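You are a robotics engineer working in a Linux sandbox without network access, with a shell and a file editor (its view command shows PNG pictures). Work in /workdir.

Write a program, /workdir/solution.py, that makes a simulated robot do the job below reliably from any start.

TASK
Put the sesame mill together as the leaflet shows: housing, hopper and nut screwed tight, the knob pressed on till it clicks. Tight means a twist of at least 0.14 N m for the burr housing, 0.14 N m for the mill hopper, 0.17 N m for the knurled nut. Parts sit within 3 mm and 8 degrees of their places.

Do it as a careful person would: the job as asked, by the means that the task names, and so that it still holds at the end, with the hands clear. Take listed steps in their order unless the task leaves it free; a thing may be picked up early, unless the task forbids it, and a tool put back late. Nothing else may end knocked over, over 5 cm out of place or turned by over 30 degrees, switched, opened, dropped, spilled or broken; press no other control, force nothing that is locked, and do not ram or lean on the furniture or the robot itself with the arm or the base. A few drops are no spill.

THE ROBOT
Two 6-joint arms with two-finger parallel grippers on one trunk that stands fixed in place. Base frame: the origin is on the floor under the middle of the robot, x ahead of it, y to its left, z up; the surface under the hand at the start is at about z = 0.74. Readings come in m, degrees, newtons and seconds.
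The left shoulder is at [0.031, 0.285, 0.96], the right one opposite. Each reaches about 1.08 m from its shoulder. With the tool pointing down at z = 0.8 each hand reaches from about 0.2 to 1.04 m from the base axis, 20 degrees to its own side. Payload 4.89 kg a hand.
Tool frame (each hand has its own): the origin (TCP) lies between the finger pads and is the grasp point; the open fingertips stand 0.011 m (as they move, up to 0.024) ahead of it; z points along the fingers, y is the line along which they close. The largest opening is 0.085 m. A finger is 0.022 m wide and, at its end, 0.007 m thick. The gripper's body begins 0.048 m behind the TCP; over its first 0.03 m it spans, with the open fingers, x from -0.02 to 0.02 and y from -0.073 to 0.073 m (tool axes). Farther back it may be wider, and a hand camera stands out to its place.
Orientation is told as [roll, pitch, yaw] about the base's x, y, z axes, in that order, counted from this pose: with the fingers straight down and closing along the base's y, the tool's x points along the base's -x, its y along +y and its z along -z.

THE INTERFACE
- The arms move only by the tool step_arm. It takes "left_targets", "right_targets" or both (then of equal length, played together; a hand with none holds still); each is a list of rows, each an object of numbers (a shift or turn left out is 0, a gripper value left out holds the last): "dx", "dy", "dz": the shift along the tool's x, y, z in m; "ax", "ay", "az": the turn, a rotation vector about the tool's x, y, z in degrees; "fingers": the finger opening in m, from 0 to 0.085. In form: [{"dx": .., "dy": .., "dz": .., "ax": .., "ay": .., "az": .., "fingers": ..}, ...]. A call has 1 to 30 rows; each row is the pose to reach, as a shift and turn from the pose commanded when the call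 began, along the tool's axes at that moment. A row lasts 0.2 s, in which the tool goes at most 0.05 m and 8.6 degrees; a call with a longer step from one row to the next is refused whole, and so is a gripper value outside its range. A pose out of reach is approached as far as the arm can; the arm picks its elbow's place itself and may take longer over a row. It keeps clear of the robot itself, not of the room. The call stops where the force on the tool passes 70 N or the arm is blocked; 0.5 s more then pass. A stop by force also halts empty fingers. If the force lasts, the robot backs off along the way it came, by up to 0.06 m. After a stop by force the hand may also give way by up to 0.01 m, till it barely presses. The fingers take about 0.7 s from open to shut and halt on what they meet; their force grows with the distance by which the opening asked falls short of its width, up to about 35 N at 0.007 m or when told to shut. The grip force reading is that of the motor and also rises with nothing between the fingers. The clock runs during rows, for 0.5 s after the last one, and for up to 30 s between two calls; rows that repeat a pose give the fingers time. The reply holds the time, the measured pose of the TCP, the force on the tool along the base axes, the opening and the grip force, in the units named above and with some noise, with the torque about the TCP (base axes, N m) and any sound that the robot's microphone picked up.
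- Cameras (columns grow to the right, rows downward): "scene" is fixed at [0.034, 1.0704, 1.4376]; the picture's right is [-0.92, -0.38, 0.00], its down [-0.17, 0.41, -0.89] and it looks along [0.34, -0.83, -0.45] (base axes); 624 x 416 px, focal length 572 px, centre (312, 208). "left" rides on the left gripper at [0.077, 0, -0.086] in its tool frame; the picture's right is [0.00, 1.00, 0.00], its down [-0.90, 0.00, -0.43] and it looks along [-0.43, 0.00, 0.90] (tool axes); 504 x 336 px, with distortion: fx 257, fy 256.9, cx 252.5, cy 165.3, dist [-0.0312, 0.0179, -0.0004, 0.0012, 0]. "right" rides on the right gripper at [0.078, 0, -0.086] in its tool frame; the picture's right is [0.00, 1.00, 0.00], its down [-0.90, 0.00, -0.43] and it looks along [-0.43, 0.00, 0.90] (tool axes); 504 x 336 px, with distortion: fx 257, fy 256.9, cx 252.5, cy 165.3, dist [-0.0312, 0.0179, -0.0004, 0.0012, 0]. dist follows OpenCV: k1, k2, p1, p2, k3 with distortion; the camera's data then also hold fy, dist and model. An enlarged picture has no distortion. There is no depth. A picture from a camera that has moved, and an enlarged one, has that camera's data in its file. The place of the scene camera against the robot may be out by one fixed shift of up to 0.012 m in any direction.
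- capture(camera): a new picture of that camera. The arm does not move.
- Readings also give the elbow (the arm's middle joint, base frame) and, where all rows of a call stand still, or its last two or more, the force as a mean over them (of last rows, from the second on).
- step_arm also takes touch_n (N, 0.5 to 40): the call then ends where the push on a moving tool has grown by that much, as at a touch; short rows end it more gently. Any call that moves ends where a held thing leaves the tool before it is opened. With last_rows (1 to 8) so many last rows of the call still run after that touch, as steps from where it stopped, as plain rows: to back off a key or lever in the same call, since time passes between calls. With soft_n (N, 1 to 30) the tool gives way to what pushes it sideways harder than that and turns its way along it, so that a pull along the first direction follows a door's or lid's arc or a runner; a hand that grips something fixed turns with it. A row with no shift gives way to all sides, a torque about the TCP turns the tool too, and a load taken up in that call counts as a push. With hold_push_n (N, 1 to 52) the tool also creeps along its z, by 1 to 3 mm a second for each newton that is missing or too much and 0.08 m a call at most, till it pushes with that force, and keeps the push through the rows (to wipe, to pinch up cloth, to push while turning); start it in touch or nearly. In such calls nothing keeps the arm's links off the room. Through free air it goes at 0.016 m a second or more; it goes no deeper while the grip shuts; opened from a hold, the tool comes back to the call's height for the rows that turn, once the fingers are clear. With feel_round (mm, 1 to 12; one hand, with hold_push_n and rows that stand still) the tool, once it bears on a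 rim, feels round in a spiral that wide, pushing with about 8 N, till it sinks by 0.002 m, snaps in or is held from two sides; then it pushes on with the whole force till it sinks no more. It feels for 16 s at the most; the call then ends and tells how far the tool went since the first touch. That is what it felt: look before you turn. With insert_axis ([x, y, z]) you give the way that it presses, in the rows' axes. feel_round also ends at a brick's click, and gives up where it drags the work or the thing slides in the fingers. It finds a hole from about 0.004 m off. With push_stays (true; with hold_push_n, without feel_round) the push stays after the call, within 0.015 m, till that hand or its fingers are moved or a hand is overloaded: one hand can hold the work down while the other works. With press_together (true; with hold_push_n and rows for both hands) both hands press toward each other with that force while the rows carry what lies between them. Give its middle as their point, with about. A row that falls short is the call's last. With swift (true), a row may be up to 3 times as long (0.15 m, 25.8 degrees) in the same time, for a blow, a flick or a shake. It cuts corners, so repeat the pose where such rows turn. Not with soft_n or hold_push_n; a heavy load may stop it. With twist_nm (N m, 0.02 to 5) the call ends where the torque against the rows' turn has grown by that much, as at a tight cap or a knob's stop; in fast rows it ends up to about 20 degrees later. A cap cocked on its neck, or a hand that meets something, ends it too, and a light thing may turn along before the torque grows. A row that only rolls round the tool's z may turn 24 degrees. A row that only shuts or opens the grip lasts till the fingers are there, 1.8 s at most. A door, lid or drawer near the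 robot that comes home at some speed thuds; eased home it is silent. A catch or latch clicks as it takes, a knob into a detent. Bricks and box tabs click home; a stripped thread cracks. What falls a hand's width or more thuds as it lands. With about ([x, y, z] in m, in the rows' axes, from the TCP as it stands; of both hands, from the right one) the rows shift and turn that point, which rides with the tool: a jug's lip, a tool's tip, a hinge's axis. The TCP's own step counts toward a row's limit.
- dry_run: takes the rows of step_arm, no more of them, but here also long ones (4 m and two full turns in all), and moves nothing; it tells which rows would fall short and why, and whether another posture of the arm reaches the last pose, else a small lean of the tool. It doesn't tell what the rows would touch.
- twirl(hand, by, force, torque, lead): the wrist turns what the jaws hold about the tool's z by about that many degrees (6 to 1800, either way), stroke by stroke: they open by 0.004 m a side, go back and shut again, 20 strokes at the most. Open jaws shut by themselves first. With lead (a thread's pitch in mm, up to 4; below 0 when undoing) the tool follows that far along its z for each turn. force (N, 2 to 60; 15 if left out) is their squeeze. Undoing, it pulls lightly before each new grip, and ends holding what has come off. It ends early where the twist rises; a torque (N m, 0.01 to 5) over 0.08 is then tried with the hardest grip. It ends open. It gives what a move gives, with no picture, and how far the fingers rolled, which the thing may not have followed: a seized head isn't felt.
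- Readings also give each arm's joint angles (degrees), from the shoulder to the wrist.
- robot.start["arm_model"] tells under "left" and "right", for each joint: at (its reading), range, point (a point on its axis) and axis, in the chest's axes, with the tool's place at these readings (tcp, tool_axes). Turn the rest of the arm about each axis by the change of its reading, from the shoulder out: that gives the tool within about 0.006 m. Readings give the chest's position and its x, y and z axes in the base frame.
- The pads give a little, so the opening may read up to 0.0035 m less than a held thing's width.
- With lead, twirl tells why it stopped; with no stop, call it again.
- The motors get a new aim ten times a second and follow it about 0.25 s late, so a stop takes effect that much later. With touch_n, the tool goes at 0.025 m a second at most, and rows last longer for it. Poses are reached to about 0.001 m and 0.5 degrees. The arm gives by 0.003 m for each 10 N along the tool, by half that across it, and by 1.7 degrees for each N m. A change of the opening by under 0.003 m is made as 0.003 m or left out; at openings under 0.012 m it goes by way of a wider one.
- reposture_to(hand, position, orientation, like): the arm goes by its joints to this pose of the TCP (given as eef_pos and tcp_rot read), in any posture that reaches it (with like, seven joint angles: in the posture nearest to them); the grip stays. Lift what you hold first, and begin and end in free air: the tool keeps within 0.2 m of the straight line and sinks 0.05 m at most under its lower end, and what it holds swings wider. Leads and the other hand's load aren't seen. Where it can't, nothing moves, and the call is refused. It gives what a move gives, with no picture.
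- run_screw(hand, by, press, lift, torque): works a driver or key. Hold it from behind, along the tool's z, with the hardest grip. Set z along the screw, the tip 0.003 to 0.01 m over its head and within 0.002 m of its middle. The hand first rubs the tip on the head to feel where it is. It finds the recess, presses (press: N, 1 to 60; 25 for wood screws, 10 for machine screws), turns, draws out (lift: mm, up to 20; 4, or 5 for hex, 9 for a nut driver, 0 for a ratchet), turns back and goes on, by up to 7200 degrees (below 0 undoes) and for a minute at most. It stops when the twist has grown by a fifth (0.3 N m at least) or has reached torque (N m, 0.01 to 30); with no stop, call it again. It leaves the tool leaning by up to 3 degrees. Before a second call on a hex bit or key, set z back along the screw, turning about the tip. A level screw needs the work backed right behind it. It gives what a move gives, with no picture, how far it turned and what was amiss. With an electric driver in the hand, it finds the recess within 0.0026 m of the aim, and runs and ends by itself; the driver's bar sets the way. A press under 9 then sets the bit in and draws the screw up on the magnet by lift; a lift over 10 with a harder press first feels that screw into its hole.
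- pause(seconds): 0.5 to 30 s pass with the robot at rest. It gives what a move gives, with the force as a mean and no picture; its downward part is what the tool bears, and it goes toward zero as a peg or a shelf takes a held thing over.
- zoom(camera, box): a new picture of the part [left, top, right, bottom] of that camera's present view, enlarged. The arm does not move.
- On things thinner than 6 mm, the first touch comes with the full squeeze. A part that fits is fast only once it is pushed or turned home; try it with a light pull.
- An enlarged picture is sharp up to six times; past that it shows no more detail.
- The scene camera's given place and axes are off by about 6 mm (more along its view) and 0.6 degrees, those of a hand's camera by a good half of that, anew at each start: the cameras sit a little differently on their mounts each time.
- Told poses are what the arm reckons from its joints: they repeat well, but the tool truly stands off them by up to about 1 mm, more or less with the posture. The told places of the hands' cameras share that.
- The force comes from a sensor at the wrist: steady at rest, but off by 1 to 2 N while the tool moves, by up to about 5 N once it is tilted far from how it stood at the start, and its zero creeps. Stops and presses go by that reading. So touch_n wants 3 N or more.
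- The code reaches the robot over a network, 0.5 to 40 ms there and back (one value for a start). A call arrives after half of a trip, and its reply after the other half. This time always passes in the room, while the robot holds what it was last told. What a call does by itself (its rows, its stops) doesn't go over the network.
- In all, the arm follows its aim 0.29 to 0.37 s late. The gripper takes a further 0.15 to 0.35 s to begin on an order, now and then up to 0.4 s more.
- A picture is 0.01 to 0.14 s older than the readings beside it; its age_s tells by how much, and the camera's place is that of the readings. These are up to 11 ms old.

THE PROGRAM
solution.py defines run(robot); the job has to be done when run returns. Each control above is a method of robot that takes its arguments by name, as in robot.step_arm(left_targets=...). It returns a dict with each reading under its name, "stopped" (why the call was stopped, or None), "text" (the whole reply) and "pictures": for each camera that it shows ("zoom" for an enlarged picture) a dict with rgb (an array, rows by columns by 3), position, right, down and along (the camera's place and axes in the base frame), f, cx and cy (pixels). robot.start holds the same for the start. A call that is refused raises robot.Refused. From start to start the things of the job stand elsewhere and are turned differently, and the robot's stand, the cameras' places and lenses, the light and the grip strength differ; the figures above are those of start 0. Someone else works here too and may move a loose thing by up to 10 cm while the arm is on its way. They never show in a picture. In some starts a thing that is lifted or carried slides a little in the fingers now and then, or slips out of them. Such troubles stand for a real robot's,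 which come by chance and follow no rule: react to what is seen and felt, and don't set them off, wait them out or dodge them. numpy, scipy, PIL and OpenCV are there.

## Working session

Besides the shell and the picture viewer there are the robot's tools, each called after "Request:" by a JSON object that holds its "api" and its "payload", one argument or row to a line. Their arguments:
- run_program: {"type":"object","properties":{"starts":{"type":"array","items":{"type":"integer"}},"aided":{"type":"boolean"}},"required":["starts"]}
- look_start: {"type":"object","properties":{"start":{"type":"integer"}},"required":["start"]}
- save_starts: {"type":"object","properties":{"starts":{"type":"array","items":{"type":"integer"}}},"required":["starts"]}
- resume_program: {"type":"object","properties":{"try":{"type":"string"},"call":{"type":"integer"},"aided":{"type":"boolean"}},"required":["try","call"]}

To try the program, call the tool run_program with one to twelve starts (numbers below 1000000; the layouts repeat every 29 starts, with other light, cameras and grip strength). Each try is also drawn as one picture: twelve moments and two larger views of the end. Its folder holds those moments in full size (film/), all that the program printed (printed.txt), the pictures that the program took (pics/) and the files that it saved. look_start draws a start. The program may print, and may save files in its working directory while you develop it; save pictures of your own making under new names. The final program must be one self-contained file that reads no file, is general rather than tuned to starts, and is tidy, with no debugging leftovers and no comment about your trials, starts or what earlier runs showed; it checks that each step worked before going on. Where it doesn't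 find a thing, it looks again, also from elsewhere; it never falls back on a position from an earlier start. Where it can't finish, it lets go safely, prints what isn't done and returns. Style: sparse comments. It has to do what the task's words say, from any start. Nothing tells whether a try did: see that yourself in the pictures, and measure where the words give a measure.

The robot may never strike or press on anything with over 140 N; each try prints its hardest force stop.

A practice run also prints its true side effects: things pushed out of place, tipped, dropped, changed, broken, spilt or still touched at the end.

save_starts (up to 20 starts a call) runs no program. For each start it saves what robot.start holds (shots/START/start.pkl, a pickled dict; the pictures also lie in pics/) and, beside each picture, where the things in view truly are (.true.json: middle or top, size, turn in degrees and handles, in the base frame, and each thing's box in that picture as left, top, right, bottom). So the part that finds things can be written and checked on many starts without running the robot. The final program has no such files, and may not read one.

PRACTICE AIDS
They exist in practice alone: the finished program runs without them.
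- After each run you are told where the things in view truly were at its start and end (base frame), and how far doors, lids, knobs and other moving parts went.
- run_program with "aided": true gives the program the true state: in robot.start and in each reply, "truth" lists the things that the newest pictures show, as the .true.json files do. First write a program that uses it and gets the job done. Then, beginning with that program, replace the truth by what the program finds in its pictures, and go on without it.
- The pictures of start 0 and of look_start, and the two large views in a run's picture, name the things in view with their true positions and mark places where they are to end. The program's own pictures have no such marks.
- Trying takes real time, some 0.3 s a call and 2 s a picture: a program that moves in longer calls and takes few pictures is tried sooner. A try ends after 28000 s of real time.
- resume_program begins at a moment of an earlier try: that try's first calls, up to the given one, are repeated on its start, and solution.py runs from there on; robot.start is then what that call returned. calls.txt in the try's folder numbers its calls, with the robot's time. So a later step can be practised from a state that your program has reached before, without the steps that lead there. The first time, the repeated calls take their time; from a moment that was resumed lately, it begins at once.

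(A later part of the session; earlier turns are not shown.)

```bash
cd /workdir && cat src/survey.py src/scene.py
```

```text
CELL = 0.0025
CELLS = np.stack(np.meshgrid(np.arange(0.12, 1.12, CELL), np.arange(-0.72, 0.72, CELL), [0], indexing='ij'), -1)[:, :, 0]
# log lightness, red and blue of each part against the table's grey
TONES = {
    'cup': (-0.2, -0.18, -0.06), 'housing': (0, 0.02, -0.04), 'shaft': (0, 0.08, -0.15), 'cone': (0.27, 0.02, -0.05),
    'ring': (0.25, 0.02, -0.05), 'sleeve': (-0.8, 0.09, -0.07), 'hopper': (0, 0.06, -0.13), 'lid': (0, 0.24, -0.26),
    'crank': (0.1, 0.05, -0.1), 'nut': (0, 0.15, -0.85), 'knob': (-0.1, 0.3, -0.33)}


def tone(rgb):
    logs = np.log(rgb + 5)
    return np.stack([logs[..., 1], logs[..., 0] - logs[..., 1], logs[..., 2] - logs[..., 1]], -1)


class Chart:
    """The table from above, pieced together from wide shots."""

    def __init__(self, shots, table):
        self.shots, self.cells = shots, CELLS + UP * (table + 0.008)
        weights, tones, corners = [], [], []
        for shot in shots:
            seen = np.uint8(shot.shows(self.cells[::4, ::4].reshape(-1, 3))).reshape(self.cells[::4, ::4].shape[:2])
            seen = cv2.resize(cv2.erode(seen, np.ones((3, 3), np.uint8)), self.cells.shape[1::-1]) > 0
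            distance = np.linalg.norm(self.cells - shot.eye, axis=-1)
            seen &= distance < 0.7
            pixels = shot.project(self.cells)
            seen_tones = tone(sample(shot.smooth(1), pixels))
            plain = seen_tones[seen]
            greyness = plain @ [-0.5, -2, 2]
            shot.grey = np.median(plain[greyness >= np.percentile(greyness, 70)], 0)
            grain, spread = shot.grain(1), 0.009 * shot.f / (shot.eye[2] - table)
            corner = cv2.GaussianBlur(np.linalg.norm(grain, axis=2), (0, 0), spread)
            corner -= np.linalg.norm(cv2.GaussianBlur(grain, (0, 0), spread), axis=2)
            weights.append(seen / distance ** 4)
            tones.append(seen_tones - shot.grey)
            corners.append(np.log(sample(corner, pixels) + 0.02))
        weights = np.array(weights) / (np.sum(weights, 0) + 1e-9)
        self.tones = np.float32((np.array(tones) * weights[..., None]).sum(0))
        self.corners = np.float32(np.exp((np.array(corners) * weights).sum(0)) * (weights.sum(0) > 0.5))

    def stamp(self, image, patches, yaws, allowed):
        """The level pose at which patches (x, y, half sizes, weight) sum up most of the image."""
        ticks = np.arange(-0.27, 0.271, CELL)
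        around = np.stack(np.meshgrid(ticks, ticks, [0], indexing='ij'), -1)[:, :, 0]
        found = []
        for yaw in yaws:
            local = (around @ spin(UP, yaw))[..., :2]
            kernel = sum(weight * np.clip((half - abs(local - at)) / CELL + 0.5, 0, 1).prod(-1) for at, half, weight in patches)
            response = np.where(allowed, cv2.filter2D(image, -1, np.float32(kernel), borderType=cv2.BORDER_CONSTANT), -np.inf)
            found.append((response.max(), pose(CELLS.reshape(-1, 3)[response.argmax()], spin(UP, yaw))))
        return max(found, key=lambda f: f[0])[1]

    def board(self, side):
        wood = np.clip(self.tones[..., 1] - self.tones[..., 2], 0.05, 0.25)
        inner, edge, outer = (np.array(BOARD[:2]) + by for by in (-0.02, 0, 0.018))
        patches = [((0, 0), inner, -1), ((0, 0), edge, 2), ((0, 0), outer, -1)]
        return self.stamp(wood, patches, np.arange(-45, 45, 1.5), side * CELLS[..., 1] > 0.1)

    def leaflet(self, cup):
        """The middle of the leaflet's lower edge."""
        blue = self.tones[..., 0] + self.tones[..., 2]
        step = np.clip(np.roll(blue, -3, 0) - np.roll(blue, 3, 0), 0.05, 0.3) - 0.05
        patches = [((0, 0), (0.005, 0.21), 2), ((0, 0), (0.005, 0.26), -1)]
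        ahead = CELLS - cup
        return self.stamp(step, patches, np.arange(-24, 25, 1.5), (abs(ahead[..., 0] - 0.19) < 0.13) & (abs(ahead[..., 1]) < 0.25))

    def spots(self, allowed, most):
        """Places with edges in all directions, the clearest first."""
        smooth = cv2.GaussianBlur(self.corners, (0, 0), 0.005 / CELL)
        peaks = (smooth >= cv2.dilate(smooth, np.ones((15, 15), np.uint8))) & (smooth > 0.12) & allowed
        return self.cells[peaks][np.argsort(-smooth[peaks])[:most]]

    def nearest(self, point, count=3):
        shots = [shot for shot in self.shots if shot.shows(point + np.array([[0, 0, 0], [0, 0, 0.03]])).all()]
        return sorted(shots, key=lambda shot: np.linalg.norm(shot.eye - point))[:count]


def likeness(name, T, shots):
    """How well the colour at that pose suits the part, up to 1."""
    shape, seen = SHAPES[name], [np.empty((0, 3))]
    for shot in shots:
        points = apply(T, shape.skin[~shape.hides(shape.skin, apply(inv(T), shot.eye))])
        seen.append(tone(sample(shot.smooth(1), shot.project(points[shot.shows(points)]))) - shot.grey)
    seen = np.vstack(seen)
    return np.exp(-(((np.median(seen, 0) - TONES[name]) / [1.0, 0.25, 0.5]) ** 2).sum()) if len(seen) else 0.0


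BOARD = 0.14, 0.13, 0.009


class Solid:
    """A box, or with two half sizes a cylinder, round the origin of T."""

    def __init__(self, T, *half):
        self.back, self.half = inv(T), np.array(half)

    def distance(self, points):
        q = apply(self.back, points)
        if len(self.half) == 2:
            q = np.c_[np.hypot(q[:, 0], q[:, 1]), q[:, 2]]
        q = abs(q) - self.half


def solids_of(name, T):
    shape = SHAPES[name]
    if name == 'cup':
        return [Solid(T @ pose((0, 0, 0.006)), 0.043, 0.006), Solid(T @ pose(shape.middle), 0.03, 0.023)]
    if name == 'shaft':
        return [Solid(T @ pose(shape.middle), 0.004, shape.height / 2), Solid(T @ pose((0, 0, 0.012)), 0.007, 0.002)]
    found = [Solid(T @ pose(shape.middle), shape.radius, shape.height / 2)]
    if name == 'ring':
        found.append(Solid(T @ pose(shape.middle), 0.0243, 0.003, 0.003))
    if name == 'crank':
        found += [Solid(T @ pose((0.04, 0, 0.002)), 0.034, 0.006, 0.002), Solid(T @ pose((PIN, 0, 0.01)), 0.003, 0.008)]
    return found


def hull(opening):
    """Balls (x, y, z, r) that fill out the gripper and its camera, in the tool's frame."""
    balls = []
    for low, high in [*finger_boxes(opening), [(-0.02, -0.04, -0.08), (0.02, 0.04, -0.048)]]:
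        ticks = [np.linspace(a, b, int((b - a) / 0.009) + 2) for a, b in zip(low, high)]
        balls.append(np.stack(np.meshgrid(*ticks, [0]), -1).reshape(-1, 4))
    body = [(0, 0, z, 0.04) for z in np.arange(-0.11, -0.24, -0.025)]
    return np.vstack(balls + body + [(0.08, 0, -0.096, 0.024), (0.055, 0, -0.115, 0.018)])


def points_of(name, T):
    """Points all over a part at pose T."""
    shape = SHAPES[name]
    return apply(T, np.vstack([shape.rims[::4, :3], shape.keys[::4, :3], shape.skin, np.outer(np.linspace(0, 2, 12), shape.middle)]))


class Scene:
    """Where things are, and how to move among them."""

    def __init__(self, robot):
        self.hands = self.left, self.right = Hand(robot, 'left'), Hand(robot, 'right')
        self.table = 0.74
        self.parts = {}
        self.boards = []
        # till the table has been charted, anything as tall as the shaft may stand anywhere
        self.fixtures = [self.blanket(0.11)]

    def blanket(self, height):
        return Solid(pose((0, 0, self.table + height - 1)), 3, 3, 1)

    def floors(self):
        return [self.blanket(0)] + [Solid(pose((x, y, self.table), spin(UP, yaw)), *BOARD) for x, y, yaw in self.boards]

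    def things(self, without=None):
        return self.fixtures + [solid for name, T in self.parts.items() if name != without for solid in solids_of(name, T)]

    def levels(self, point, margin=0.0):
        """The heights of table and boards within margin of a point."""
        gap = min((np.max(abs(apply(board.back, point)[:2]) - BOARD[:2]) for board in self.floors()[1:]), default=1)
        return [self.table] * bool(gap >= -margin) + [self.table + BOARD[2]] * bool(gap < margin)

    def body(self, hand, opening=None):
        balls = hull(hand.opening if opening is None else opening)
        if hand.part:
            balls = np.vstack([balls, np.insert(points_of(hand.part, hand.held), 3, 0.002, 1)])
        return balls

    def room(self, hand, poses, balls, solids):
        """The least gap between the arm and the solids over these poses; below 0 where one is out of reach."""
        if min(hand.links.slack(T) for T in poses) < 2:
            return -1.0
        points, radii = [], []
        for T in poses:
            elbow, *wrist = hand.links.solve(T)[1]
            points += [apply(T, balls[:, :3]), wrist, np.linspace(elbow, wrist[0], 6)]
            radii += [balls[:, 3], [0.06] * 3, [0.05] * 6]
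        points, radii = np.vstack(points), np.concatenate(radii)
        return min((solid.distance(points) - radii).min() for solid in solids)

    def clear(self, hand, T):
        return self.room(hand, [T], self.body(hand), self.things() + [self.blanket(0.03)]) > 0.015

    def route(self, hand, A, B, opening=None):
        """The lowest clear way from A to B: up, across and down."""
        balls, solids = self.body(hand, opening), self.things() + [self.blanket(0.022 if hand.part else 0.047)]
        for height in np.arange(min(A[2, 3], B[2, 3]), self.table + 0.5, 0.015):
            a, b = hand.links.raised(A, height), hand.links.raised(B, height)
            if self.room(hand, [a, b], balls, solids) > 0.014:
                way = [hand.links.raised(T, height) for T in hand.links.arc(a, b)]
                if self.room(hand, way, balls, solids) > 0.014:
                    return [a] * 3 * (a is not A) + way + [b, B] * (b is not B)
        raise Failure(f'the {hand.name} arm finds no clear way')

    def travel(self, hand, B, opening=None):
        if opening is None and np.allclose(hand.aim, B, atol=0.001):
            return
        stopped = hand.follow(self.route(hand, hand.aim, B, opening), opening, rest=2)
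        if stopped or np.linalg.norm(hand.now[:3, 3] - B[:3, 3]) > 0.015:
            raise Failure(f'the {hand.name} arm did not arrive ({stopped or "out of reach"})')

    def park(self, hand):
        self.travel(hand, pose((0.42, hand.side * 0.55, self.table + 0.33), DOWN))

    def other(self, hand):
        return self.right if hand is self.left else self.left
```

```bash
cd /workdir && cat src/search.py
```

```text
# the tilts at which a loose part comes to rest, the small ones on a board's edge
TILTS = {
    'cup': (0,), 'housing': (0, 11, 22), 'shaft': (0,), 'cone': (0,), 'ring': (0, 12, 24), 'sleeve': (0, 90), 'hopper': (0, 11, 22),
    'lid': (0, 11, 22), 'crank': (0,), 'nut': (0,), 'knob': (0, 56, 83)}
# the further ones after a fall
FALLEN = {'housing': (90, 180), 'shaft': (92,), 'cone': (98, 180), 'ring': (90, 180), 'hopper': (90, 180), 'lid': (90, 180), 'nut': (90, 180)}

# yaw, pitch, distance and angle above the picture's middle; the first six within reach are used
CALIBRATION_VIEWS = ((0, 28, 0.25, 10), (0, 0, 0.2, 22), (-90, 0, 0.205, 0), (-90, 0, 0.2, 22), (90, 0, 0.205, 0), (90, 0, 0.2, 22),
                     (0, 15, 0.2, 22), (45, 20, 0.22, 15), (-45, 20, 0.22, 15), (0, 10, 0.22, 0), (-60, 20, 0.24, 0), (60, 20, 0.24, 0))


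def middle_of(name, T):
    return apply(T, SHAPES[name].middle)


def lies(T):
    return tilt_of(T) > 40


def best_of(scored):
    return max(scored, key=lambda entry: entry[0])


class Search(Scene):
    """Finding and measuring the parts with the hands' cameras."""

    def __init__(self, robot):
        super().__init__(robot)
        self.upset = set()

    def calibrate(self, hand):
        """Learns how the camera sits on its mount from views of the cup's mouth. The first hand gives the table's height, the second adopts it."""
        cup = SHAPES['cup']
        mouth = loop(20.98, 46) * ([MM] * 3 + [1] * 3)
        seen = []
        self.park(self.other(hand))
        for yaw, pitch, distance, above in CALIBRATION_VIEWS:
            top = apply(self.parts['cup'], UP * cup.height)
            view = hand.viewpoint(top, facing(yaw, pitch), distance, above)
            if len(seen) == 6 or not self.clear(hand, view):
                continue
            self.travel(hand, view)
            shot = hand.shoot(top, 0.04 if seen else 0.055)
            starts = (shifted(self.parts['cup'], unit(shot.eye - top) * nearer * MM) for nearer in range(-15, 16, 5))
            poses = (fit(cup, slide(cup, T, [shot], 0.022, 0.001)[1], [shot], [3, 3, 3, 0.5, 0.5, 1]) for T in starts)
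            quality, T = best_of((match(cup, T, [shot]), T) for T in poses)
            note('calibrate', 'cup', [shot], T, 'match %.2f' % quality, quality > 0.5)  # DEV
            if quality < 0.35:
                raise Failure('the cup is not where it was')
            if not seen:
                self.parts['cup'] = pose((*T[:2, 3], self.table))
            points = apply(T, mouth[:, :3])
            _, pixels, normals = shot.traced(points[shot.shows(points)], mouth[shot.shows(points), 3:])
            offsets, clear = shot.edge_offsets(pixels, normals, 2.5)
            seen.append((shot, (pixels + normals * offsets[:, None])[clear > 0.3]))

        def gaps(x):
            hand.misfit = x[:6] * MM
            found = [x[:6] * 0.03, [0.1 * (x[8] - top[2] / MM)]]
            for shot, pixels in seen:
                shot.camera = hand.camera(shot.tool)
                found.append(np.linalg.norm(shot.on_level(pixels, x[8] * MM)[:, :2] / MM - x[6:8], axis=1) - 20.98)
            return np.concatenate(found)

        best = least_squares(gaps, np.r_[hand.misfit, top] / MM, loss='soft_l1', f_scale=0.15)
        print('calibrate', hand.name, len(seen), best.x.round(2), round(np.percentile(abs(gaps(best.x)), 90), 3))  # DEV
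        if np.percentile(abs(gaps(best.x)), 90) > 0.6 or len(seen) < 4:
            hand.misfit = np.zeros(6)
            raise Failure(f'the views of the {hand.name} camera do not agree')
        foot = best.x[6:] * MM - UP * cup.height
        if self.other(hand).misfit.any():
            hand.sag = foot[2] - self.table
            hand.now, hand.aim = (shifted(T, -UP * hand.sag) for T in (hand.now, hand.aim))
        else:
            self.table = foot[2]
        self.parts['cup'] = pose((*foot[:2], self.table))

    def survey(self, ahead, aside):
        """Wide shots from high up, in rows that end well short of the wall behind the leaflet."""
        farthest = max(self.parts['cup'][0, 3] + 0.2 if 'cup' in self.parts else 0, 0.62)
        shots = []
        for hand in sorted(self.hands, key=lambda hand: hand.side * hand.aim[1, 3]):
            for x in np.arange(0.27 + ahead, min(farthest, 0.85), 0.14)[::-1 if hand.aim[0, 3] > 0.45 else 1]:
                view = pose((x, hand.side * aside, self.table + 0.32), DOWN)
                if self.clear(hand, view):
                    self.travel(hand, view)
                    shots.append(hand.shoot())
        note('survey', '', shots, None, quiet=True)  # DEV
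        return Chart(shots, self.table)

    def furnish(self, chart):
        """Takes the boards, the leaflet and the wall from the chart."""
        self.boards = [(*B[:2, 3], yaw_of(B)) for B in map(chart.board, (1, -1))]
        edge = shifted(chart.leaflet(self.parts['cup'][:3, 3]), UP * self.table)
        self.fixtures = [Solid(edge @ pose(axes=posture(36, 0)) @ pose((0.1, 0, 0.165)), 0.1, 0.21, 0.165),
                         Solid(pose((edge[0, 3] + 1.27, 0, 1)), 1, 3, 3)]
        print('boards', np.round(self.boards, 3).tolist(), 'leaflet', ptxt(edge))  # DEV

    def tilts(self, name):
        return [TILTS[name], FALLEN[name]] if name in self.upset and name in FALLEN else [TILTS[name]]

    def guesses(self, name, middle, tilts, rough=False):
        """Poses in which a loose part may rest with its middle over that point."""
        shape, found = SHAPES[name], []
        r, z = (shape.section - [0, shape.height / 2]).T
        for tilt in tilts:
            leaning = 0 < tilt < 60
            levels = [self.table] * (not rough) if leaning else self.levels(middle, 0 if rough else 0.03)
            step = 360 if tilt in (0, 180) else 6 if name == 'shaft' else 30 if tilt < 40 or rough and name != 'sleeve' else 15
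            if name == 'shaft' and tilt == 0:
                levels = [level for level in levels if level > self.table]
            if name == 'crank':
                step, levels = 10, [self.table + 0.019] + levels * (not rough or name in self.upset)
            height = (r * np.sin(np.radians(tilt)) - z * np.cos(np.radians(tilt))).max()
            found += [pose((*middle[:2], level + height), posture(tilt, heading)) @ pose(-shape.middle)
                      for level in levels for heading in range(0, 360, step)]
        return found

    def near(self, name, point):
        return [(SHAPES[other], T) for other, T in self.parts.items() if other != name and np.linalg.norm(T[:2, 3] - point[:2]) < 0.09]

    def candidates(self, name, shot, middle, radius, step, count):
        """The poses round a point that suit an enlarged picture best."""
        shape, keyed, others = SHAPES[name], name == 'crank', self.near(name, middle)
        found = []
        for tilts in self.tilts(name):
            tried = sorted((slide(shape, T, [shot], radius, step, keyed, others) for T in self.guesses(name, middle, tilts)), key=lambda t: -t[0])
            found += [fit(shape, T, [shot], [3, 3, 3, 6, 6, 6], keyed, others) for _, T in tried[:count]]
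        return found

    def taken(self, name, T):
        """Whether a known part is in the way of this pose."""
        points = points_of(name, T)
        return any(solid.distance(points).min() < -0.003 for other, at in self.parts.items() for solid in solids_of(other, at))

    def leads(self, chart, names):
        """Likely poses of the parts in the wide shots, the likeliest first."""
        found = []
        leaflet = self.fixtures[0].distance(chart.cells.reshape(-1, 3) + UP * 0.05).reshape(chart.corners.shape) < 0.03
        for spot in chart.spots(~leaflet | (not self.boards), 48):
            shots = chart.nearest(spot)
            for name in names * bool(shots):
                shape = SHAPES[name]
                radius = max(0.014 + 0.7 * shape.radius, 0.02)
                poses = self.guesses(name, spot, sum(self.tilts(name), ()), True)
                # a lying shaft stands out by its collar
                poses = [T @ pose((0, 0, 0.04)) if name == 'shaft' and lies(T) else T for T in poses]
                tried = [slide(shape, T, shots, radius, 0.002, name == 'crank') for T in poses]
                found += [(value * likeness(name, T, shots), name, T) for value, T in sorted(tried, key=lambda t: -t[0])[:1]]
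        return [lead for lead in sorted(found, key=lambda lead: -lead[0]) if lead[0] > 0.08]

    def glance(self, chart, point, names):
        """Enlarges a place from the nearest survey pose; returns the merit and pose of each of the parts if it were there."""
        wide = chart.nearest(point)
        hand = self.left if wide[0].tool[1, 3] > 0 else self.right
        self.travel(hand, wide[0].tool)
        shot = hand.shoot(point, 0.07 if {'shaft', 'crank'} & set(names) else 0.05)
        found = []
        for name in names:
            poses = [T for T in self.candidates(name, shot, point, 0.018, 0.0015, 3) if not self.taken(name, T)]
            merits = [match(SHAPES[name], T, [shot], name == 'crank', self.near(name, point)) * np.sqrt(likeness(name, T, wide)) for T in poses]
            found.append(best_of([(0, None), *zip(merits, poses)]))
        k = max(range(len(names)), key=lambda k: found[k][0])  # DEV
        note('glance', names[k], [shot], found[k][1], ' '.join('%s %.2f' % (n, f[0]) for n, f in sorted(zip(names, found), key=lambda e: -e[1][0])[:3]))  # DEV
        return found

    def assign(self, names, glances):
        """Gives each part the place that suits it, at most one part to a place; returns their merits."""
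        merits = np.array([[merit for merit, _ in found] for found in glances])
        given = {}
        for name in names:
            self.parts.pop(name, None)
        for row, column in zip(*linear_sum_assignment(merits * (merits > 0.4), maximize=True)):
            merit, T = glances[row][column]
            if merit > 0.4:
                given[names[column]] = merit
                self.parts[names[column]] = pose((*T[:2, 3], self.table)) if names[column] == 'cup' else T
        return given

    def find(self, names):
        """Searches the table for those of the parts whose places are not known, if need be again from elsewhere."""
        for ahead, aside in ((0, 0.27), (0.06, 0.42), (0.03, 0.2)):
            missing = [name for name in names if name not in self.parts]
            if not missing:
                return
            chart = self.survey(ahead, aside)
            if 'cup' in self.parts and not self.boards:
                self.furnish(chart)
            points, glances, unsure = [], [], missing
            for value, name, T in self.leads(chart, missing):
                if not unsure or len(points) > len(missing) + 8:
                    break
                point = middle_of(name, T)
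                fresh = all(np.linalg.norm(point - before) > 0.012 for before in points) and not self.taken(name, T)
                if fresh and (name in unsure or value > 0.45) and chart.nearest(point):
                    points.append(point)
                    glances.append(self.glance(chart, point, missing))
                    merits = self.assign(missing, glances)
                    unsure = [name for name in missing if merits.get(name, 0) < 0.5]

    def view_from_above(self, hand, point, distance, above=18):
        views = (hand.viewpoint(point, facing(yaw * hand.side, pitch), distance + more, above)
                 for more in (0, 0.04, 0.1) for pitch in (0, 15, -15) for yaw in (0, 45, -45, 90, -90, 135, -135))
        for view in views:
            if self.clear(hand, view):
                return view
        raise Failure(f'the {hand.name} arm cannot look there')

    def locate(self, hand, name):
        """Measures a part from two sides of the place where it was last seen."""
        shape, before, keyed = SHAPES[name], self.parts[name], name == 'crank'
        middle, others = middle_of(name, before), self.near(name, before[:3, 3])
        top, tall = middle + UP * shape.height / 2 * abs(before[2, 2]), name == 'shaft' and not lies(before)
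        self.travel(hand, self.view_from_above(hand, top, 0.165))
        shots = [hand.shoot(top, 0.024) if tall else hand.shoot(middle, 0.06 if keyed else shape.reach + 0.012)]
        poses = self.candidates(name, shots[0], middle, 0.012, 0.0008, 8)
        if not poses:
            del self.parts[name]
            raise Failure(f'the {name} is not where it was')
        self.travel(hand, self.view_from_above(hand, middle, 0.19 + tall * shape.height / 2, -3))
        shots.append(hand.shoot(middle, 0.06 if keyed else shape.reach + 0.008))
        poses = [fit(shape, T, shots, [3, 3, 5, 6, 6, 6], keyed, others) for T in poses]
        T = max(poses, key=lambda T: match(shape, T, shots, keyed, others) - 0.03 * (tilt_of(T) > 140))
        free = T  # DEV
        if tilt_of(T) < 6.5:
            T = fit(shape, pose(middle_of(name, T) - shape.middle, spin(UP, yaw_of(T))), shots, [2, 2, 2, 0.01, 0.01, 1], keyed, others)
        if shape.period:
            T = fit(shape, find_key(shape, T, shots, others), shots, [1, 1, 1, 0.01, 0.01, 3], True, others, (0.7, 0.4, 0.3), T[:3, :3])
        quality = [match(shape, T, [shot], True, others) for shot in shots]
        note('locate', name, shots, T, 'match %.2f %.2f free %s' % (*quality, ptxt(free)))  # DEV
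        self.parts[name] = T
        if min(quality) < 0.3 or np.mean(quality) < (0.36 if name in self.upset else 0.42):
            del self.parts[name]
            raise Failure(f'the {name} is not where it was')
```

```bash
cd /workdir && sed -n 1,290p src/job.py
```

```text
ORDER = ['housing', 'shaft', 'cone', 'ring', 'sleeve', 'hopper', 'lid', 'crank', 'nut', 'knob']
# width, height of the fingertips over the part's foot (mm), directions in which the jaws may close
ROUND = range(0, 360, 15)
GRIPS = {
    'cup': (59, 24, ROUND), 'housing': (58, 11, ROUND), 'shaft': (7, 72, range(0, 360, 60)), 'cone': (18, 15, range(0, 360, 60)), 'ring': (40.8, 18, ROUND),
    'sleeve': (15, 25, ROUND), 'hopper': (58, 30, ROUND), 'lid': (58, 8.5, ROUND), 'crank': (19, 3, (90,)),
    'nut': (24, 3.5, ROUND), 'knob': (24, 12, ROUND)}
# height of each part's foot in the finished mill (mm)
SEATS = {'cup': 0, 'housing': 38.2, 'shaft': 39.2, 'cone': 53, 'ring': 52.4, 'sleeve': 77.8, 'hopper': 60.6, 'lid': 103.7, 'crank': 123.4,
         'nut': 135.2, 'knob': 127}
# pitch, and height over the seat at which the thread begins (mm)
THREADS = {'housing': (3, 4.6), 'hopper': (3, 4.6), 'nut': (1, 6.6)}
# the part that a keyed part has to be turned to, and the angle between the ways it fits
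MATES = {'cone': ('shaft', 60), 'crank': ('shaft', 60), 'ring': ('housing', 180)}
# the block, peg and rests on which parts are kept: middle in the part's frame, half sizes
STANDS = {'shaft': ((0, 0, 0.005), (0.018, 0.006)), 'cone': ((0, 0, 0.007), (0.004, 0.007)), 'crank': ((0.034, 0, -0.005), (0.04, 0.019, 0.005))}
# for standing a part up: the hand's angle to the part's axis, and its roll
SLANTS = (58, 180), (54, 180), (50, 180), (25, 0), (30, 0), (35, 0)


def level_frame(T):
    """The pose of a lying part, turned about its axis till its x points down."""
    return pose(T[:3, 3], posture(tilt_of(T), np.degrees(np.arctan2(T[1, 2], T[0, 2]))))


def width_of(name):
    return GRIPS[name][0] * MM


def span_of(name, T):
    """The most that may come between the jaws; a lying part is gripped wherever it can be."""
    return 2 * np.hypot(*points_of(name, np.eye(4))[:, :2].T).max() if lies(T) else width_of(name)


class Handling(Search):
    """Picking parts up and setting them down."""

    def __init__(self, robot):
        super().__init__(robot)
        self.origins = {}
        self.blocked = []

    def merit(self, hand, G, opening, name):
        """How freely the open hand comes in to a part; below 0 where it does not."""
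        poses, balls = [G, backed(G, 0.02), backed(G, 0.05)], hull(opening)
        floor, side = (self.room(hand, poses, balls, solids) / MM for solids in (self.floors(), self.things(name)))
        tried = sum(np.linalg.norm(G[:3, 3] - B[:3, 3]) < 0.01 and abs(G[:3, 1] @ B[:3, 1]) > 0.8 for B in self.blocked)
        ease = min(floor, side) if min(floor, side) < 0.5 else 2 * min(floor, 3) + min(side, 8) + min(hand.links.slack(G), 20) / 5
        return ease - 12 * tried

    def grasps(self, name, slant=0):
        _, height, directions = GRIPS[name]
        fingertips = self.parts[name] @ pose((0, 0, height * MM + 0.011 * abs(np.sin(np.radians(slant)))))
        return [backed(fingertips @ pose(axes=facing(direction - 90, slant)), tip(width_of(name))) for direction in directions]

    def choose(self, hand, name, grasps):
        """The best of the grasps: its merit, its pose and the opening to come in with."""
        span = span_of(name, self.parts[name])
        return best_of((self.merit(hand, G, span + spare, name) * (0.9 + spare * 6) - angle(G[:3, 0], DOWN[:, 0]) / 180, G, span + spare)
                       for G in grasps for spare in (0.018, 0.01))

    def depth(self, name, held, opening):
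        """How far the hand backs off till its fingertips are clear of the part."""
        return tip(opening) - points_of(name, held)[:, 2].min() + 0.009

    def take(self, hand, name, G, opening):
        self.blocked.append(G)
        self.upset.add(name)
        above = backed(G, self.depth(name, inv(G) @ self.parts[name], opening))
        self.travel(hand, above, opening)
        hand.settle(above)
        hand.follow([G], touch_n=4, rest=1)
        if np.linalg.norm(hand.now[:3, 3] - G[:3, 3]) < 0.002:
            hand.settle(G)
            hand.grip(0)
        print('[%d] gripped' % COUNT[0], name, hand.opening, 'merit %.1f' % (self.merit(hand, G, opening, name) + 12), ptxt(hand.now @ pose(axes=DOWN)))  # DEV
        if not width_of(name) - 0.003 < hand.opening < span_of(name, self.parts[name]) + 0.003:
            hand.grip(max(opening, hand.opening + 0.008))
            hand.follow([above], pace=0.5)
            raise Failure(f'the {name} was not gripped')
        self.blocked.pop()
        hand.part, hand.held, hand.width = name, inv(hand.now) @ self.parts.pop(name), hand.opening
        hand.follow([shifted(hand.aim, UP * 0.025)], pace=0.5, rest=1)

    def let_go(self, hand):
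        hand.ease()
        name, hand.part = hand.part, None
        self.parts[name] = hand.load
        hand.grip(hand.width + 0.012)
        hand.aim = hand.now
        hand.follow([backed(hand.aim, self.depth(name, hand.held, hand.opening))], pace=0.5)

    def inspect(self, hand):
        """Whether the part shows in the fingers; measures how it sits there, as it may have slid."""
        shape = SHAPES[hand.part]
        shot = hand.shoot(middle_of(hand.part, hand.load), shape.reach + 0.008)
        axes = shot.tool[:3, :3]
        kept = fit(shape, shot.tool @ hand.held, [shot], [0.06, 0.3, 0.06, 0.1, 0.1, 2], True, frame=axes)
        slips = (pose((x * MM, 0, z * MM), spin([0, 1, 0], turn)) for x in (-3, 0, 3) for z in (0, 4, 8) for turn in (-8, 0, 8))
        tried = sorted((shot.tool @ slip @ hand.held for slip in slips), key=lambda T: -match(shape, T, [shot], True, blur=4))
        slid = (fit(shape, T, [shot], [2, 0.5, 3, 1, 5, 3], True, frame=axes) for T in tried[:6])
        quality, T = best_of([(match(shape, kept, [shot], True) + 0.08, kept)] + [(match(shape, T, [shot], True), T) for T in slid])
        note('held', hand.part, [shot], T, '%s match %.2f %s -> %s' % ('kept' if T is kept else 'SLID', match(shape, T, [shot], True), ptxt(pose(axes=DOWN) @ hand.held), ptxt(pose(axes=DOWN) @ inv(shot.tool) @ T)))  # DEV
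        if quality > 0.25:
            hand.held = inv(shot.tool) @ T
        return quality > 0.25

    def set_down(self, hand, rest):
        """Lowers the held part to a resting pose and lets go."""
        self.travel(hand, shifted(rest @ inv(hand.held), UP * 0.02))
        self.inspect(hand)
        goal = rest @ inv(hand.held)
        hand.follow([shifted(goal, UP * 0.015)], rest=1)
        hand.follow([shifted(goal, -UP * 0.003)], touch_n=3)
        self.let_go(hand)

    def regrip(self, hand, foot, middle, yaw):
        """Takes a new grip at that yaw on the part whose foot is there, going by way of the middle yaw."""
        name = hand.part
        hand.ease()
        hand.grip(width_of(name) + 0.01)
        hand.aim = hand.now
        place = foot + UP * (GRIPS[name][1] * MM + tip(width_of(name)))
        hand.follow([pose(place, facing(a)) for a in np.linspace(middle + wrap(hand.yaw - middle), yaw, 3)], rest=1)
        hand.grip(0)
        hand.held = inv(hand.now) @ pose(foot)
        if abs(hand.opening - width_of(name)) > 0.004:
            raise Failure(f'the grip on the {name} was lost')

    def free_spots(self, hand, name):
        """Level places near a part, well inside the table, with room to take it from above; the nearest first."""
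        radius, middle = SHAPES[name].radius, middle_of(name, self.parts[name])
        front, centre = min(board[0] for board in self.boards) - 0.1, np.mean([board[1] for board in self.boards])
        spots = []
        for far in (0, 0.03, 0.06, 0.09, 0.13):
            for spot in (middle + spin(UP, heading) @ [far, 0, 0] for heading in range(0, 360 if far else 1, 30)):
                levels = self.levels(spot, radius + 0.01)
                spot = np.r_[spot[:2], levels[0]]
                gap = min(solid.distance(spot[None] + UP * 0.01)[0] for solid in self.things(name)) - radius
                inside = spot[0] > front and abs(spot[1] - centre) < 0.47
                if len(levels) == 1 and hand.links.slack(pose(spot + UP * 0.03, DOWN)) > 6 and (inside or not far):
                    spots.append((far + 4 * max(0.03 - gap, 0) + 0.07 * (not inside), spot))
        return [spot for _, spot in sorted(spots, key=lambda entry: entry[0])]

    def side_grasps(self, name, frame, slant, flip):
        """Grasps across a part that come in along the frame's x, at that angle to its axis; the deepest first."""
        height = SHAPES[name].height
        along = 0.011 * np.sin(np.radians(slant)) + max(height / 2 - 0.009, 0.011 if name == 'cone' else 0.0025)
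        axes = facing(0, slant) @ spin(UP, flip)
        return [frame @ backed(pose((depth * MM, 0, along if slant < 110 else height - along), axes), tip(span_of(name, frame)))
                for depth in range(5, -5, -1)]

    def plan(self, hand, name, frame, kinds, rests):
        """The best pair of a grasp and a resting pose for the frame: its merit, the grasp, the opening and the part's pose."""
        plans, T = [(-np.inf, None, None, None)], self.parts[name]
        for ease, G, opening in (self.choose(hand, name, grasps) for grasps in kinds):
            for k, rest in enumerate(rests if ease > -6 else []):
                P = rest @ inv(frame) @ G
                merit = min(ease, self.merit(hand, P, span_of(name, T) + 0.012, name))
                plans.append((merit - angle(G[:3, 0], P[:3, 0]) / 200 - 1.5 * k / len(rests), G, opening, rest @ inv(frame) @ T))
        return best_of(plans)

    def lying_places(self, hand, name, spots):
        """Poses on its side from which a part can be stood up."""
        poses = [T for spot in spots for T in self.guesses(name, spot, [t for t in TILTS[name] + FALLEN.get(name, ()) if 60 < t < 120], True)]
        return [T for T in poses if self.merit(hand, self.side_grasps(name, T, *SLANTS[0])[-1], span_of(name, T) + 0.018, name) > 12]

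    def stand_up(self, hand, name):
        """Sets a part that lies, or stands awkwardly, on its foot in a free place; failing that, lays it where this can be done."""
        T, spots = self.parts[name], self.free_spots(hand, name)[:4]
        upright = [pose(spot, spin(UP, yaw)) for spot in spots for yaw in range(0, 360, 30)]
        frame = level_frame(T)
        if not lies(T):
            plan = self.plan(hand, name, T, [self.grasps(name, slant) for slant in (0, 15, -15, 30, -30)], upright)
        elif tilt_of(T) > 140:
            lying = self.lying_places(hand, name, spots[:2])
            frames = [T @ pose(axes=spin(UP, turn)) for turn in range(0, 360, 45)]
            plan = best_of(self.plan(hand, name, F, [self.side_grasps(name, F, *slant) for slant in ((130, 0), (140, 0), (130, 180))], lying)
                           for F in frames)
        else:
            plan = self.plan(hand, name, frame, [self.side_grasps(name, frame, *slant) for slant in SLANTS], upright)
            if plan[0] < 0:
                kinds = [self.side_grasps(name, frame, tilt_of(T) + lean, flip) for lean in (0, 10, -20) for flip in (0, 180)]
                plan = best_of([plan, self.plan(hand, name, frame, kinds, self.lying_places(hand, name, spots))])
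        merit, G, opening, rest = plan
        if merit < -6:
            raise Failure(f'the {name} cannot be reached')
        print('stand up', merit, ptxt(G @ pose(axes=DOWN)), ptxt(rest), ptxt(rest @ inv(T) @ G @ pose(axes=DOWN)))  # DEV
        self.origins[name] = rest
        self.take(hand, name, G, opening)
        self.set_down(hand, rest)


class Job(Handling):
    """Putting the mill together on its cup."""

    def __init__(self, robot):
        super().__init__(robot)
        self.mill = ['cup']

    @property
    def axis(self):
        return self.parts['cup'][:3, 3]

    def seat(self, name, yaw=0.0):
        return pose(self.axis + UP * SEATS[name] * MM, spin(UP, yaw))

    def top(self):
        return self.table + max(SEATS[name] * MM + SHAPES[name].height for name in self.mill)

    def others(self, name):
        return [(SHAPES[other], self.parts[other]) for other in self.mill if other != name]

    def fetch(self, name):
        """Picks a part up so that it can be brought in upright; returns the hand."""
        for _ in range(5):
            self.find([name])
            if name not in self.parts:
                raise Failure(f'the {name} was not found')
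            side = -self.parts['crank'][1, 0] if name == 'nut' and not lies(self.parts[name]) else self.parts[name][1, 3]
            hand = self.left if side > 0 else self.right
            self.park(self.other(hand))
            loose = name == 'cup' or not self.over_place(name, self.parts[name])
            if loose:
                self.locate(hand, name)
                if name in STANDS and name not in self.origins:
                    self.fixtures.append(Solid(self.parts[name] @ pose(STANDS[name][0]), *STANDS[name][1]))
                self.origins[name] = self.parts[name]
            T, grasps = self.parts[name], self.grasps(name)
            # the shaft cannot be stood on the table, so it is brought in with the hand aslant
            if name == 'shaft' and lies(T):
                frames = [level_frame(T) @ pose(UP * along) for along in (0, 0.012, 0.025)]
                grasps = [G for frame in frames for slant in SLANTS for G in self.side_grasps(name, frame, *slant)]
            merit, G, opening = self.choose(hand, name, grasps)
            if name == 'shaft' or not lies(T) and (merit > 0 or not loose):
                self.take(hand, name, G, opening)
                return hand
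            self.stand_up(hand, name)
        raise Failure(f'the {name} does not stay upright')

    def shift_mill(self, by):
        for name in self.mill:
            self.parts[name] = shifted(self.parts[name], by * [1, 1, 0])

    def widest(self):
        return next(name for name in ('lid', 'hopper', 'housing', 'cup') if name in self.mill)

    def measure_mill(self, hand):
        """Whether the mill shows near its known place, which is then corrected."""
        name = self.widest()
        shape, T = SHAPES[name], self.parts[name]
        shot = hand.shoot(apply(T, UP * shape.height), 0.04)
        self.shift_mill(slide(shape, T, [shot], 0.01, others=self.others(name))[1][:3, 3] - T[:3, 3])
        start, others = self.parts[name], self.others(name)
        found = fit(shape, start, [shot], [2, 2, 0.05, 0.05, 0.05, 0.1], others=others)
        if shape.period and 'ring' not in self.mill:
            found = fit(shape, find_key(shape, found, [shot], others), [shot], [1, 1, 0.05, 0.05, 0.05, 3], True, others, (0.7, 0.4, 0.3))
        note('mill', name, [shot], found, 'match %.2f' % match(shape, found, [shot], others=others))  # DEV
        self.shift_mill(found[:3, 3] - start[:3, 3])
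        self.parts[name] = self.seat(name, yaw_of(found))
        return match(shape, found, [shot], others=others) > 0.35

    def find_mill(self, hand):
        name = self.widest()
        shape, T = SHAPES[name], self.parts[name]
        self.travel(hand, self.view_from_above(hand, np.r_[self.axis[:2], self.top()], 0.3, 22))
        shot = hand.shoot(T[:3, 3], 0.17)
        value, found = slide(shape, T, [shot], 0.13, 0.002, others=self.others(name))
        note('find', name, [shot], found, 'match %.2f' % value)  # DEV
        self.shift_mill(found[:3, 3] - T[:3, 3])

    def measure_shaft(self, hand):
        shape = SHAPES['tip']
        T = self.seat('shaft', yaw_of(self.parts['shaft']))
        foot = T[:3, 3]
        shot = hand.shoot(apply(T, UP * shape.height), 0.012)
        T = slide(shape, T, [shot], 0.007, 0.25 * MM)[1]
        T = fit(shape, T, [shot], [1, 1, 0.1, 0.05, 0.05, 0.1], spreads=(0.5, 0.3, 0.2))
        T = fit(shape, find_key(shape, T, [shot]), [shot], [1, 1, 0.1, 0.05, 0.05, 5], True, spreads=(0.3, 0.2, 0.15))
        note('shaft', 'tip', [shot], T, 'match %.2f' % match(shape, T, [shot], True))  # DEV
        lean = np.cross(UP, unit(apply(T, UP * shape.height) - foot))
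        self.parts['shaft'] = pose(foot, spin(lean, 180 / np.pi) @ spin(UP, yaw_of(T)))

    def measure_crank(self, hand):
        """The crank's direction, and how far it droops on the shaft."""
        shape, others = SHAPES['crank'], self.others('crank')
        shot = hand.shoot(apply(self.parts['crank'], np.array([PIN / 2, 0, 0])), 0.05)
        droops = (self.seat('crank') @ pose(axes=posture(droop, heading)) for heading in range(0, 360, 3) for droop in (0, 6))
```

```bash
cd /workdir && sed -n 290,580p src/job.py
```

```text
        droops = (self.seat('crank') @ pose(axes=posture(droop, heading)) for heading in range(0, 360, 3) for droop in (0, 6))
        tried = sorted(droops, key=lambda T: -match(shape, T, [shot], True, others, 4, 260))
        poses = [fit(shape, T, [shot], [1.5, 1.5, 0.1, 0.3, 1, 3], True, others, frame=T[:3, :3]) for T in tried[:4]]
        quality, self.parts['crank'] = best_of((match(shape, T, [shot], True, others, least=260), T) for T in poses)
        note('crank', 'crank', [shot], self.parts['crank'], 'match %.2f' % quality)  # DEV

    def place_of(self, name):
        """Where the part's foot comes to rest."""
        if name == 'knob':
            return apply(self.parts['crank'], np.array([PIN, 0, 0.0035]))
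        return self.seat(name)[:3, 3]

    def over_place(self, name, T):
        return np.linalg.norm(T[:2, 3] - self.place_of(name)[:2]) < 0.012

    def goal(self, hand, yaw):
        """The tool's pose at about that yaw with the held part in its place."""
        return pose(self.place_of(hand.part), spin(UP, yaw + yaw_of(pose(axes=DOWN) @ hand.held))) @ inv(hand.held)

    def tool_yaw(self, hand):
        """A yaw for the tool at which the held part fits its mate; the crank is to point to the hand that will hold it."""
        name, grip = hand.part, yaw_of(pose(axes=DOWN) @ hand.held)
        if name == 'nut':
            return yaw_of(self.parts['crank'])
        if name == 'shaft':
            return max(range(-180, 180, 30), key=lambda yaw: self.merit(hand, self.goal(hand, yaw), 0.02, name) - abs(yaw) / 60)
        wanted = wrap(self.crank_heading() - grip) if name == 'crank' else 110 if name in THREADS else 0
        if name in MATES:
            mate, period = MATES[name]
            return wanted + wrap(yaw_of(self.parts[mate]) - grip - wanted, period)
        return wanted

    def crank_heading(self):
        side = -1 if 'nut' in self.parts and self.parts['nut'][1, 3] > 0.15 else 1
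        return side * np.interp(self.axis[0], [0.66, 0.8], [95, 135])

    def sight(self, hand):
        """Brings the camera over the part's place, with the part beside it, and measures both."""
        name = hand.part
        for attempt in range(3):
            height = self.top() + points_of(name, hand.held)[:, 2].max() + 0.018
            over = pose(np.r_[self.place_of(name)[:2], height], facing(self.tool_yaw(hand)))
            views = (over @ pose(axes=spin(UP, -turn)) @ pose((-0.058, 0, 0)) for turn in (0, 60, -60, 90, -90, 120, -120, 180))
            view = next((view for view in views if self.clear(hand, view)), None)
            if view is None:
                raise Failure(f'the {hand.name} arm does not reach the mill')
            self.travel(hand, view)
            if self.measure_mill(hand):
                break
            self.find_mill(hand)
        else:
            raise Failure('the mill was not found')
        if name in ('cone', 'sleeve', 'lid', 'crank', 'nut'):
            self.measure_shaft(hand)
        if 'crank' in self.mill:
            self.measure_crank(hand)
        if not self.inspect(hand):
            raise Failure(f'the {name} sits askew in the fingers')

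    def bring(self, hand):
        """Lowers the held part on to its place, or as near as the shaft's tip lets the hand come."""
        name = hand.part
        start = THREADS[name][1] * MM if name in THREADS else 0
        for attempt in range(3):
            self.sight(hand)
            place = self.place_of(name)
            lean = self.parts['shaft'][:3, 2] * [0.1, 0.1, 0] * (name in ('cone', 'sleeve', 'lid', 'crank', 'nut')) if 'shaft' in self.mill else 0
            goal = self.goal(hand, self.tool_yaw(hand))
            entry = 0.016 if name == 'knob' else self.top() - place[2]
            palm = self.top() + 0.0015 - (goal[2, 3] + 0.048)
            above = shifted(goal, lean + UP * (entry + 0.005))
            self.travel(hand, above)
            hand.settle(above)
            path = [shifted(goal, lean + UP * (entry - 0.012))] * int(entry > 0.02)
            touched = hand.follow(path + [shifted(goal, lean * (name == 'nut') + UP * max(palm, start - 0.005))], touch_n=5, rest=1)
            left = hand.now[2, 3] - goal[2, 3]
            print('[%d] lowered' % COUNT[0], name, 'left %.1f' % (left / MM), 'palm %.1f' % (palm / MM), bool(touched), hand.force)  # DEV
            if left < max(palm, start) + 0.0022 and (touched or palm > -0.003):
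                return
            hand.follow([above], pace=0.5)
        raise Failure(f'the {name} does not go into its place')

    def look_at_seat(self, hand, name):
        """How well a part shows in or just over its place, and its pose there."""
        shape, others = SHAPES[name], self.others(name)
        seat = pose(self.place_of(name), spin(UP, yaw_of(self.parts[name])))
        shot = hand.shoot(middle_of(name, seat), 0.08 if name == 'crank' else shape.reach + 0.012)
        poses = [fit(shape, shifted(seat, UP * up * MM), [shot], [0.2, 0.2, 3, 0.3, 0.3, 3], True, others, (1, 0.6, 0.3)) for up in (0, 2, 4, 6, 8)]
        quality, T = best_of((match(shape, T, [shot], True, others), T) for T in poses)
        note('check', name, [shot], T, 'match %.2f up %.1f' % (quality, (T[2, 3] - seat[2, 3]) / MM))  # DEV
        return quality, T

    def sunk(self, name, T):
        return T[2, 3] - self.place_of(name)[2] < 0.0025

    def fell_in(self, hand, name):
        """Whether a part that slipped out has fallen into its place and needs nothing more."""
        if not self.over_place(name, hand.load):
            return False
        self.parts[name] = pose(self.place_of(name), spin(UP, yaw_of(hand.load)))
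        self.travel(hand, self.view_from_above(hand, apply(self.parts[name], UP * SHAPES[name].height), 0.19, 8))
        quality, self.parts[name] = self.look_at_seat(hand, name)
        if quality < 0.35:
            del self.parts[name]
        return quality >= 0.35 and self.sunk(name, self.parts[name]) and name not in (*THREADS, 'knob')

    def done(self, name):
        self.parts[name] = pose(self.place_of(name), spin(UP, yaw_of(self.parts[name])))
        self.mill.append(name)

    def set_in(self, name):
        hand = self.fetch(name)
        self.bring(hand)
        if name == 'crank':
            hand.follow([turned(shifted(hand.aim, UP * 0.0005), self.axis, wrap(self.crank_heading() - yaw_of(hand.load)))], pace=0.5)
        self.let_go(hand)
        if name in ('cone', 'ring'):
            quality, self.parts[name] = self.look_at_seat(hand, name)
            if quality > 0.25 and not self.sunk(name, self.parts[name]):
                raise Failure(f'the {name} has not sunk to its seat')
        self.done(name)

    def screw_on(self, name):
        """Screws housing or hopper home; the push keeps the cup from turning along."""
        hand = self.fetch(name)
        self.bring(hand)
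        snapshot(self, name + '_on')  # DEV
        self.mill.append(name)
        seat = self.parts[name] = self.seat(name)
        centre, total, tight = hand.load[:2, 3], 0, False
        while total < 900 and not tight:
            if wrap(hand.yaw + 110, 400) < 15 or hand.load[2, 3] < seat[2, 3] - 0.005:
                self.regrip(hand, np.r_[centre, max(hand.load[2, 3], seat[2, 3])], 0, 110)
            push = 10 if total < 400 else 15 if total < 600 else 19
            hand.push(push)
            stopped, gain = hand.roll(hand.yaw + 110, pace=0.7 if total < 400 else 0.38, hold_push_n=push, twist_nm=np.clip(0.18 - hand.torque[2], 0.08, 0.3))
            total += max(gain, 10)
            if stopped:
                hand.push(push)
                total += hand.roll(9, pace=0.13, hold_push_n=push, rest=1)[1]
            # fingers that have slid far down would hold the part below as well
            tight = hand.torque[2] > 0.19 and total > 490 and -0.008 < hand.load[2, 3] - seat[2, 3] < 0.003
            print('[%d] stroke' % COUNT[0], round(total), stopped, 'foot %.1f' % ((hand.load[2, 3] - self.seat(name)[2, 3]) / MM), hand.force, hand.torque, hand.opening)  # DEV
        self.let_go(hand)
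        self.parts[name] = seat
        if not tight:
            raise Failure(f'the {name} is not screwed tight')

    def screw_nut(self):
        """Screws the nut home while the other hand's fingers stand either side of the crank's arm."""
        hand = self.fetch('nut')
        helper = self.other(hand)
        self.bring(hand)
        snapshot(self, 'nut_on')  # DEV
        self.mill.append('nut')
        self.parts['nut'] = self.seat('nut')
        middle = yaw_of(self.parts['crank'])
        fork = backed(self.seat('crank', middle) @ pose((0.057, 0, 0), facing(180, 52)), 0.014)
        self.travel(helper, backed(fork, 0.05), 0.04)
        try:
            helper.follow([fork], touch_n=4)
            helper.grip(0.016)
            seat, (pitch, start), total, stopped = self.place_of('nut'), THREADS['nut'], 0, False
            first = next(a for a in range(75, 0, -5) if hand.links.slack(pose(hand.now[:3, 3], facing(middle + a))) > 6 or a == 5)
            while total < 2800 and not (stopped and total > 1900):
                if wrap(hand.yaw - middle + 75, 400) < 15:
                    self.regrip(hand, seat + UP * max(start - pitch * total / 360, 0) * MM, middle, middle + first)
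                stopped, gain = hand.roll(wrap(hand.yaw - middle) + 75, twist_nm=np.clip(0.2 - hand.torque[2], 0.1, 0.3))
                total += max(gain, 15)
                print('[%d] stroke' % COUNT[0], round(total), stopped, 'foot %.1f' % ((hand.load[2, 3] - self.seat('nut')[2, 3]) / MM), hand.force, hand.torque, hand.opening)  # DEV
            twists = []
            # the pads slip on the knurl at about twice the twist asked for; short strokes keep the nut between them
            while len(twists) < 27 and max(twists, default=0) < 0.2:
                for yaw in (first, -15, first - 30):
                    self.regrip(hand, seat, middle, middle + yaw)
                    for _ in range(3):
                        hand.roll(12, pace=0.15, rest=1)
                        twists.append(hand.torque[2])
            print('[%d] twists' % COUNT[0], np.array(twists))  # DEV
            self.let_go(hand)
        finally:
            helper.grip(0.04)
            helper.follow([backed(fork, 0.05)], pace=0.5)
        self.parts['nut'] = self.seat('nut')
        self.park(helper)
        if max(twists) < 0.2:
            raise Failure('the nut is not screwed tight')

    def press_knob(self):
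        """Sets the knob on the crank's pin and presses on its top with both fingertips till it clicks."""
        hand = self.fetch('knob')
        hand.snapped = False
        self.bring(hand)
        snapshot(self, 'knob_on')  # DEV
        self.let_go(hand)
        hand.grip(0.013)
        above = pose(np.r_[self.parts['knob'][:2, 3], hand.aim[2, 3]], facing(yaw_of(self.parts['crank']) - 90 * np.sign(self.parts['crank'][1, 0])))
        hand.follow([above], rest=1)
        hand.settle(above)
        touched = hand.follow([shifted(above, -UP * 0.016)], touch_n=4)
        for force in (14, 24, 34, 44):
            if touched and not hand.snapped:
                hand.push(force, 5)
                print('[%d] press' % COUNT[0], force, hand.force, ptxt(hand.now @ pose(axes=DOWN)), hand.snapped)  # DEV
        hand.ease()
        hand.follow([above], 0.04, pace=0.5)
        if not touched:
            del self.parts['knob']
            raise Failure('the knob has fallen off its pin')
        self.mill.append('knob')
        if not hand.snapped:
            raise Failure('the knob did not click')

    def free_hands(self):
        """Puts back what is held; a part that is on the mill is only let go."""
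        for hand in self.hands:
            try:
                if hand.part in self.mill:
                    self.let_go(hand)
                elif hand.part:
                    self.set_down(hand, self.origins[hand.part])
            except Dropped as trouble:
                print(f'On the way back {trouble}.')

    def draw_near(self):
        """Brings a cup that stands at the edge of the arms' reach a little nearer."""
        if min(hand.links.slack(pose(self.axis + UP * 0.19, DOWN)) for hand in self.hands) < 15:
            self.set_down(self.fetch('cup'), shifted(self.origins['cup'], -0.04 * unit(self.origins['cup'][:3, 3] * [1, 1, 0])))
            self.parts['cup'] = pose((*self.axis[:2], self.table))

    def prepare(self):
        for attempt in range(3):
            self.find(['cup'])
            if 'cup' not in self.parts:
                break
            try:
                for hand in self.hands:
                    if not hand.misfit.any():
                        self.calibrate(hand)
                self.find(ORDER)
                return self.draw_near()
            except Failure as trouble:
                print(f'Again: {trouble}.')
                del self.parts['cup']
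        raise Failure('the cup was not found')

    def fit_part(self, name):
        step = {'housing': self.screw_on, 'hopper': self.screw_on, 'nut': lambda _: self.screw_nut(), 'knob': lambda _: self.press_knob()}.get(name, self.set_in)
        for attempt in range(8):
            try:
                return step(name)
            except Failure as trouble:
                self.upset.add(name)
                self.free_hands()
                if name in self.mill or attempt == 7:
                    raise
                if isinstance(trouble, Dropped) and self.fell_in(trouble.hand, name):
                    return self.done(name)
                if attempt in (2, 5):
                    self.parts.pop(name, None)
                print(f'Again: {trouble}.')


def run(robot):
    job = Job(robot)
    left = list(ORDER)
    left = resume(job, left)  # DEV
    try:
        job.prepare = (lambda: None) if job.boards else job.prepare  # DEV
        job.prepare()
        del job.prepare  # DEV
        while left:
            snapshot(job, 'pre_' + left[0])  # DEV
            job.fit_part(left[0])
            left.pop(0)
        print('The mill is put together.')
    except (Failure, robot.Refused) as trouble:
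        print(f'Not finished: {trouble}. Not done: {", ".join(left)}.')
    for hand in job.hands * 2:
        try:
            job.park(hand)
        except (Failure, robot.Refused) as trouble:
            print(f'Not parked: {trouble}.')
```

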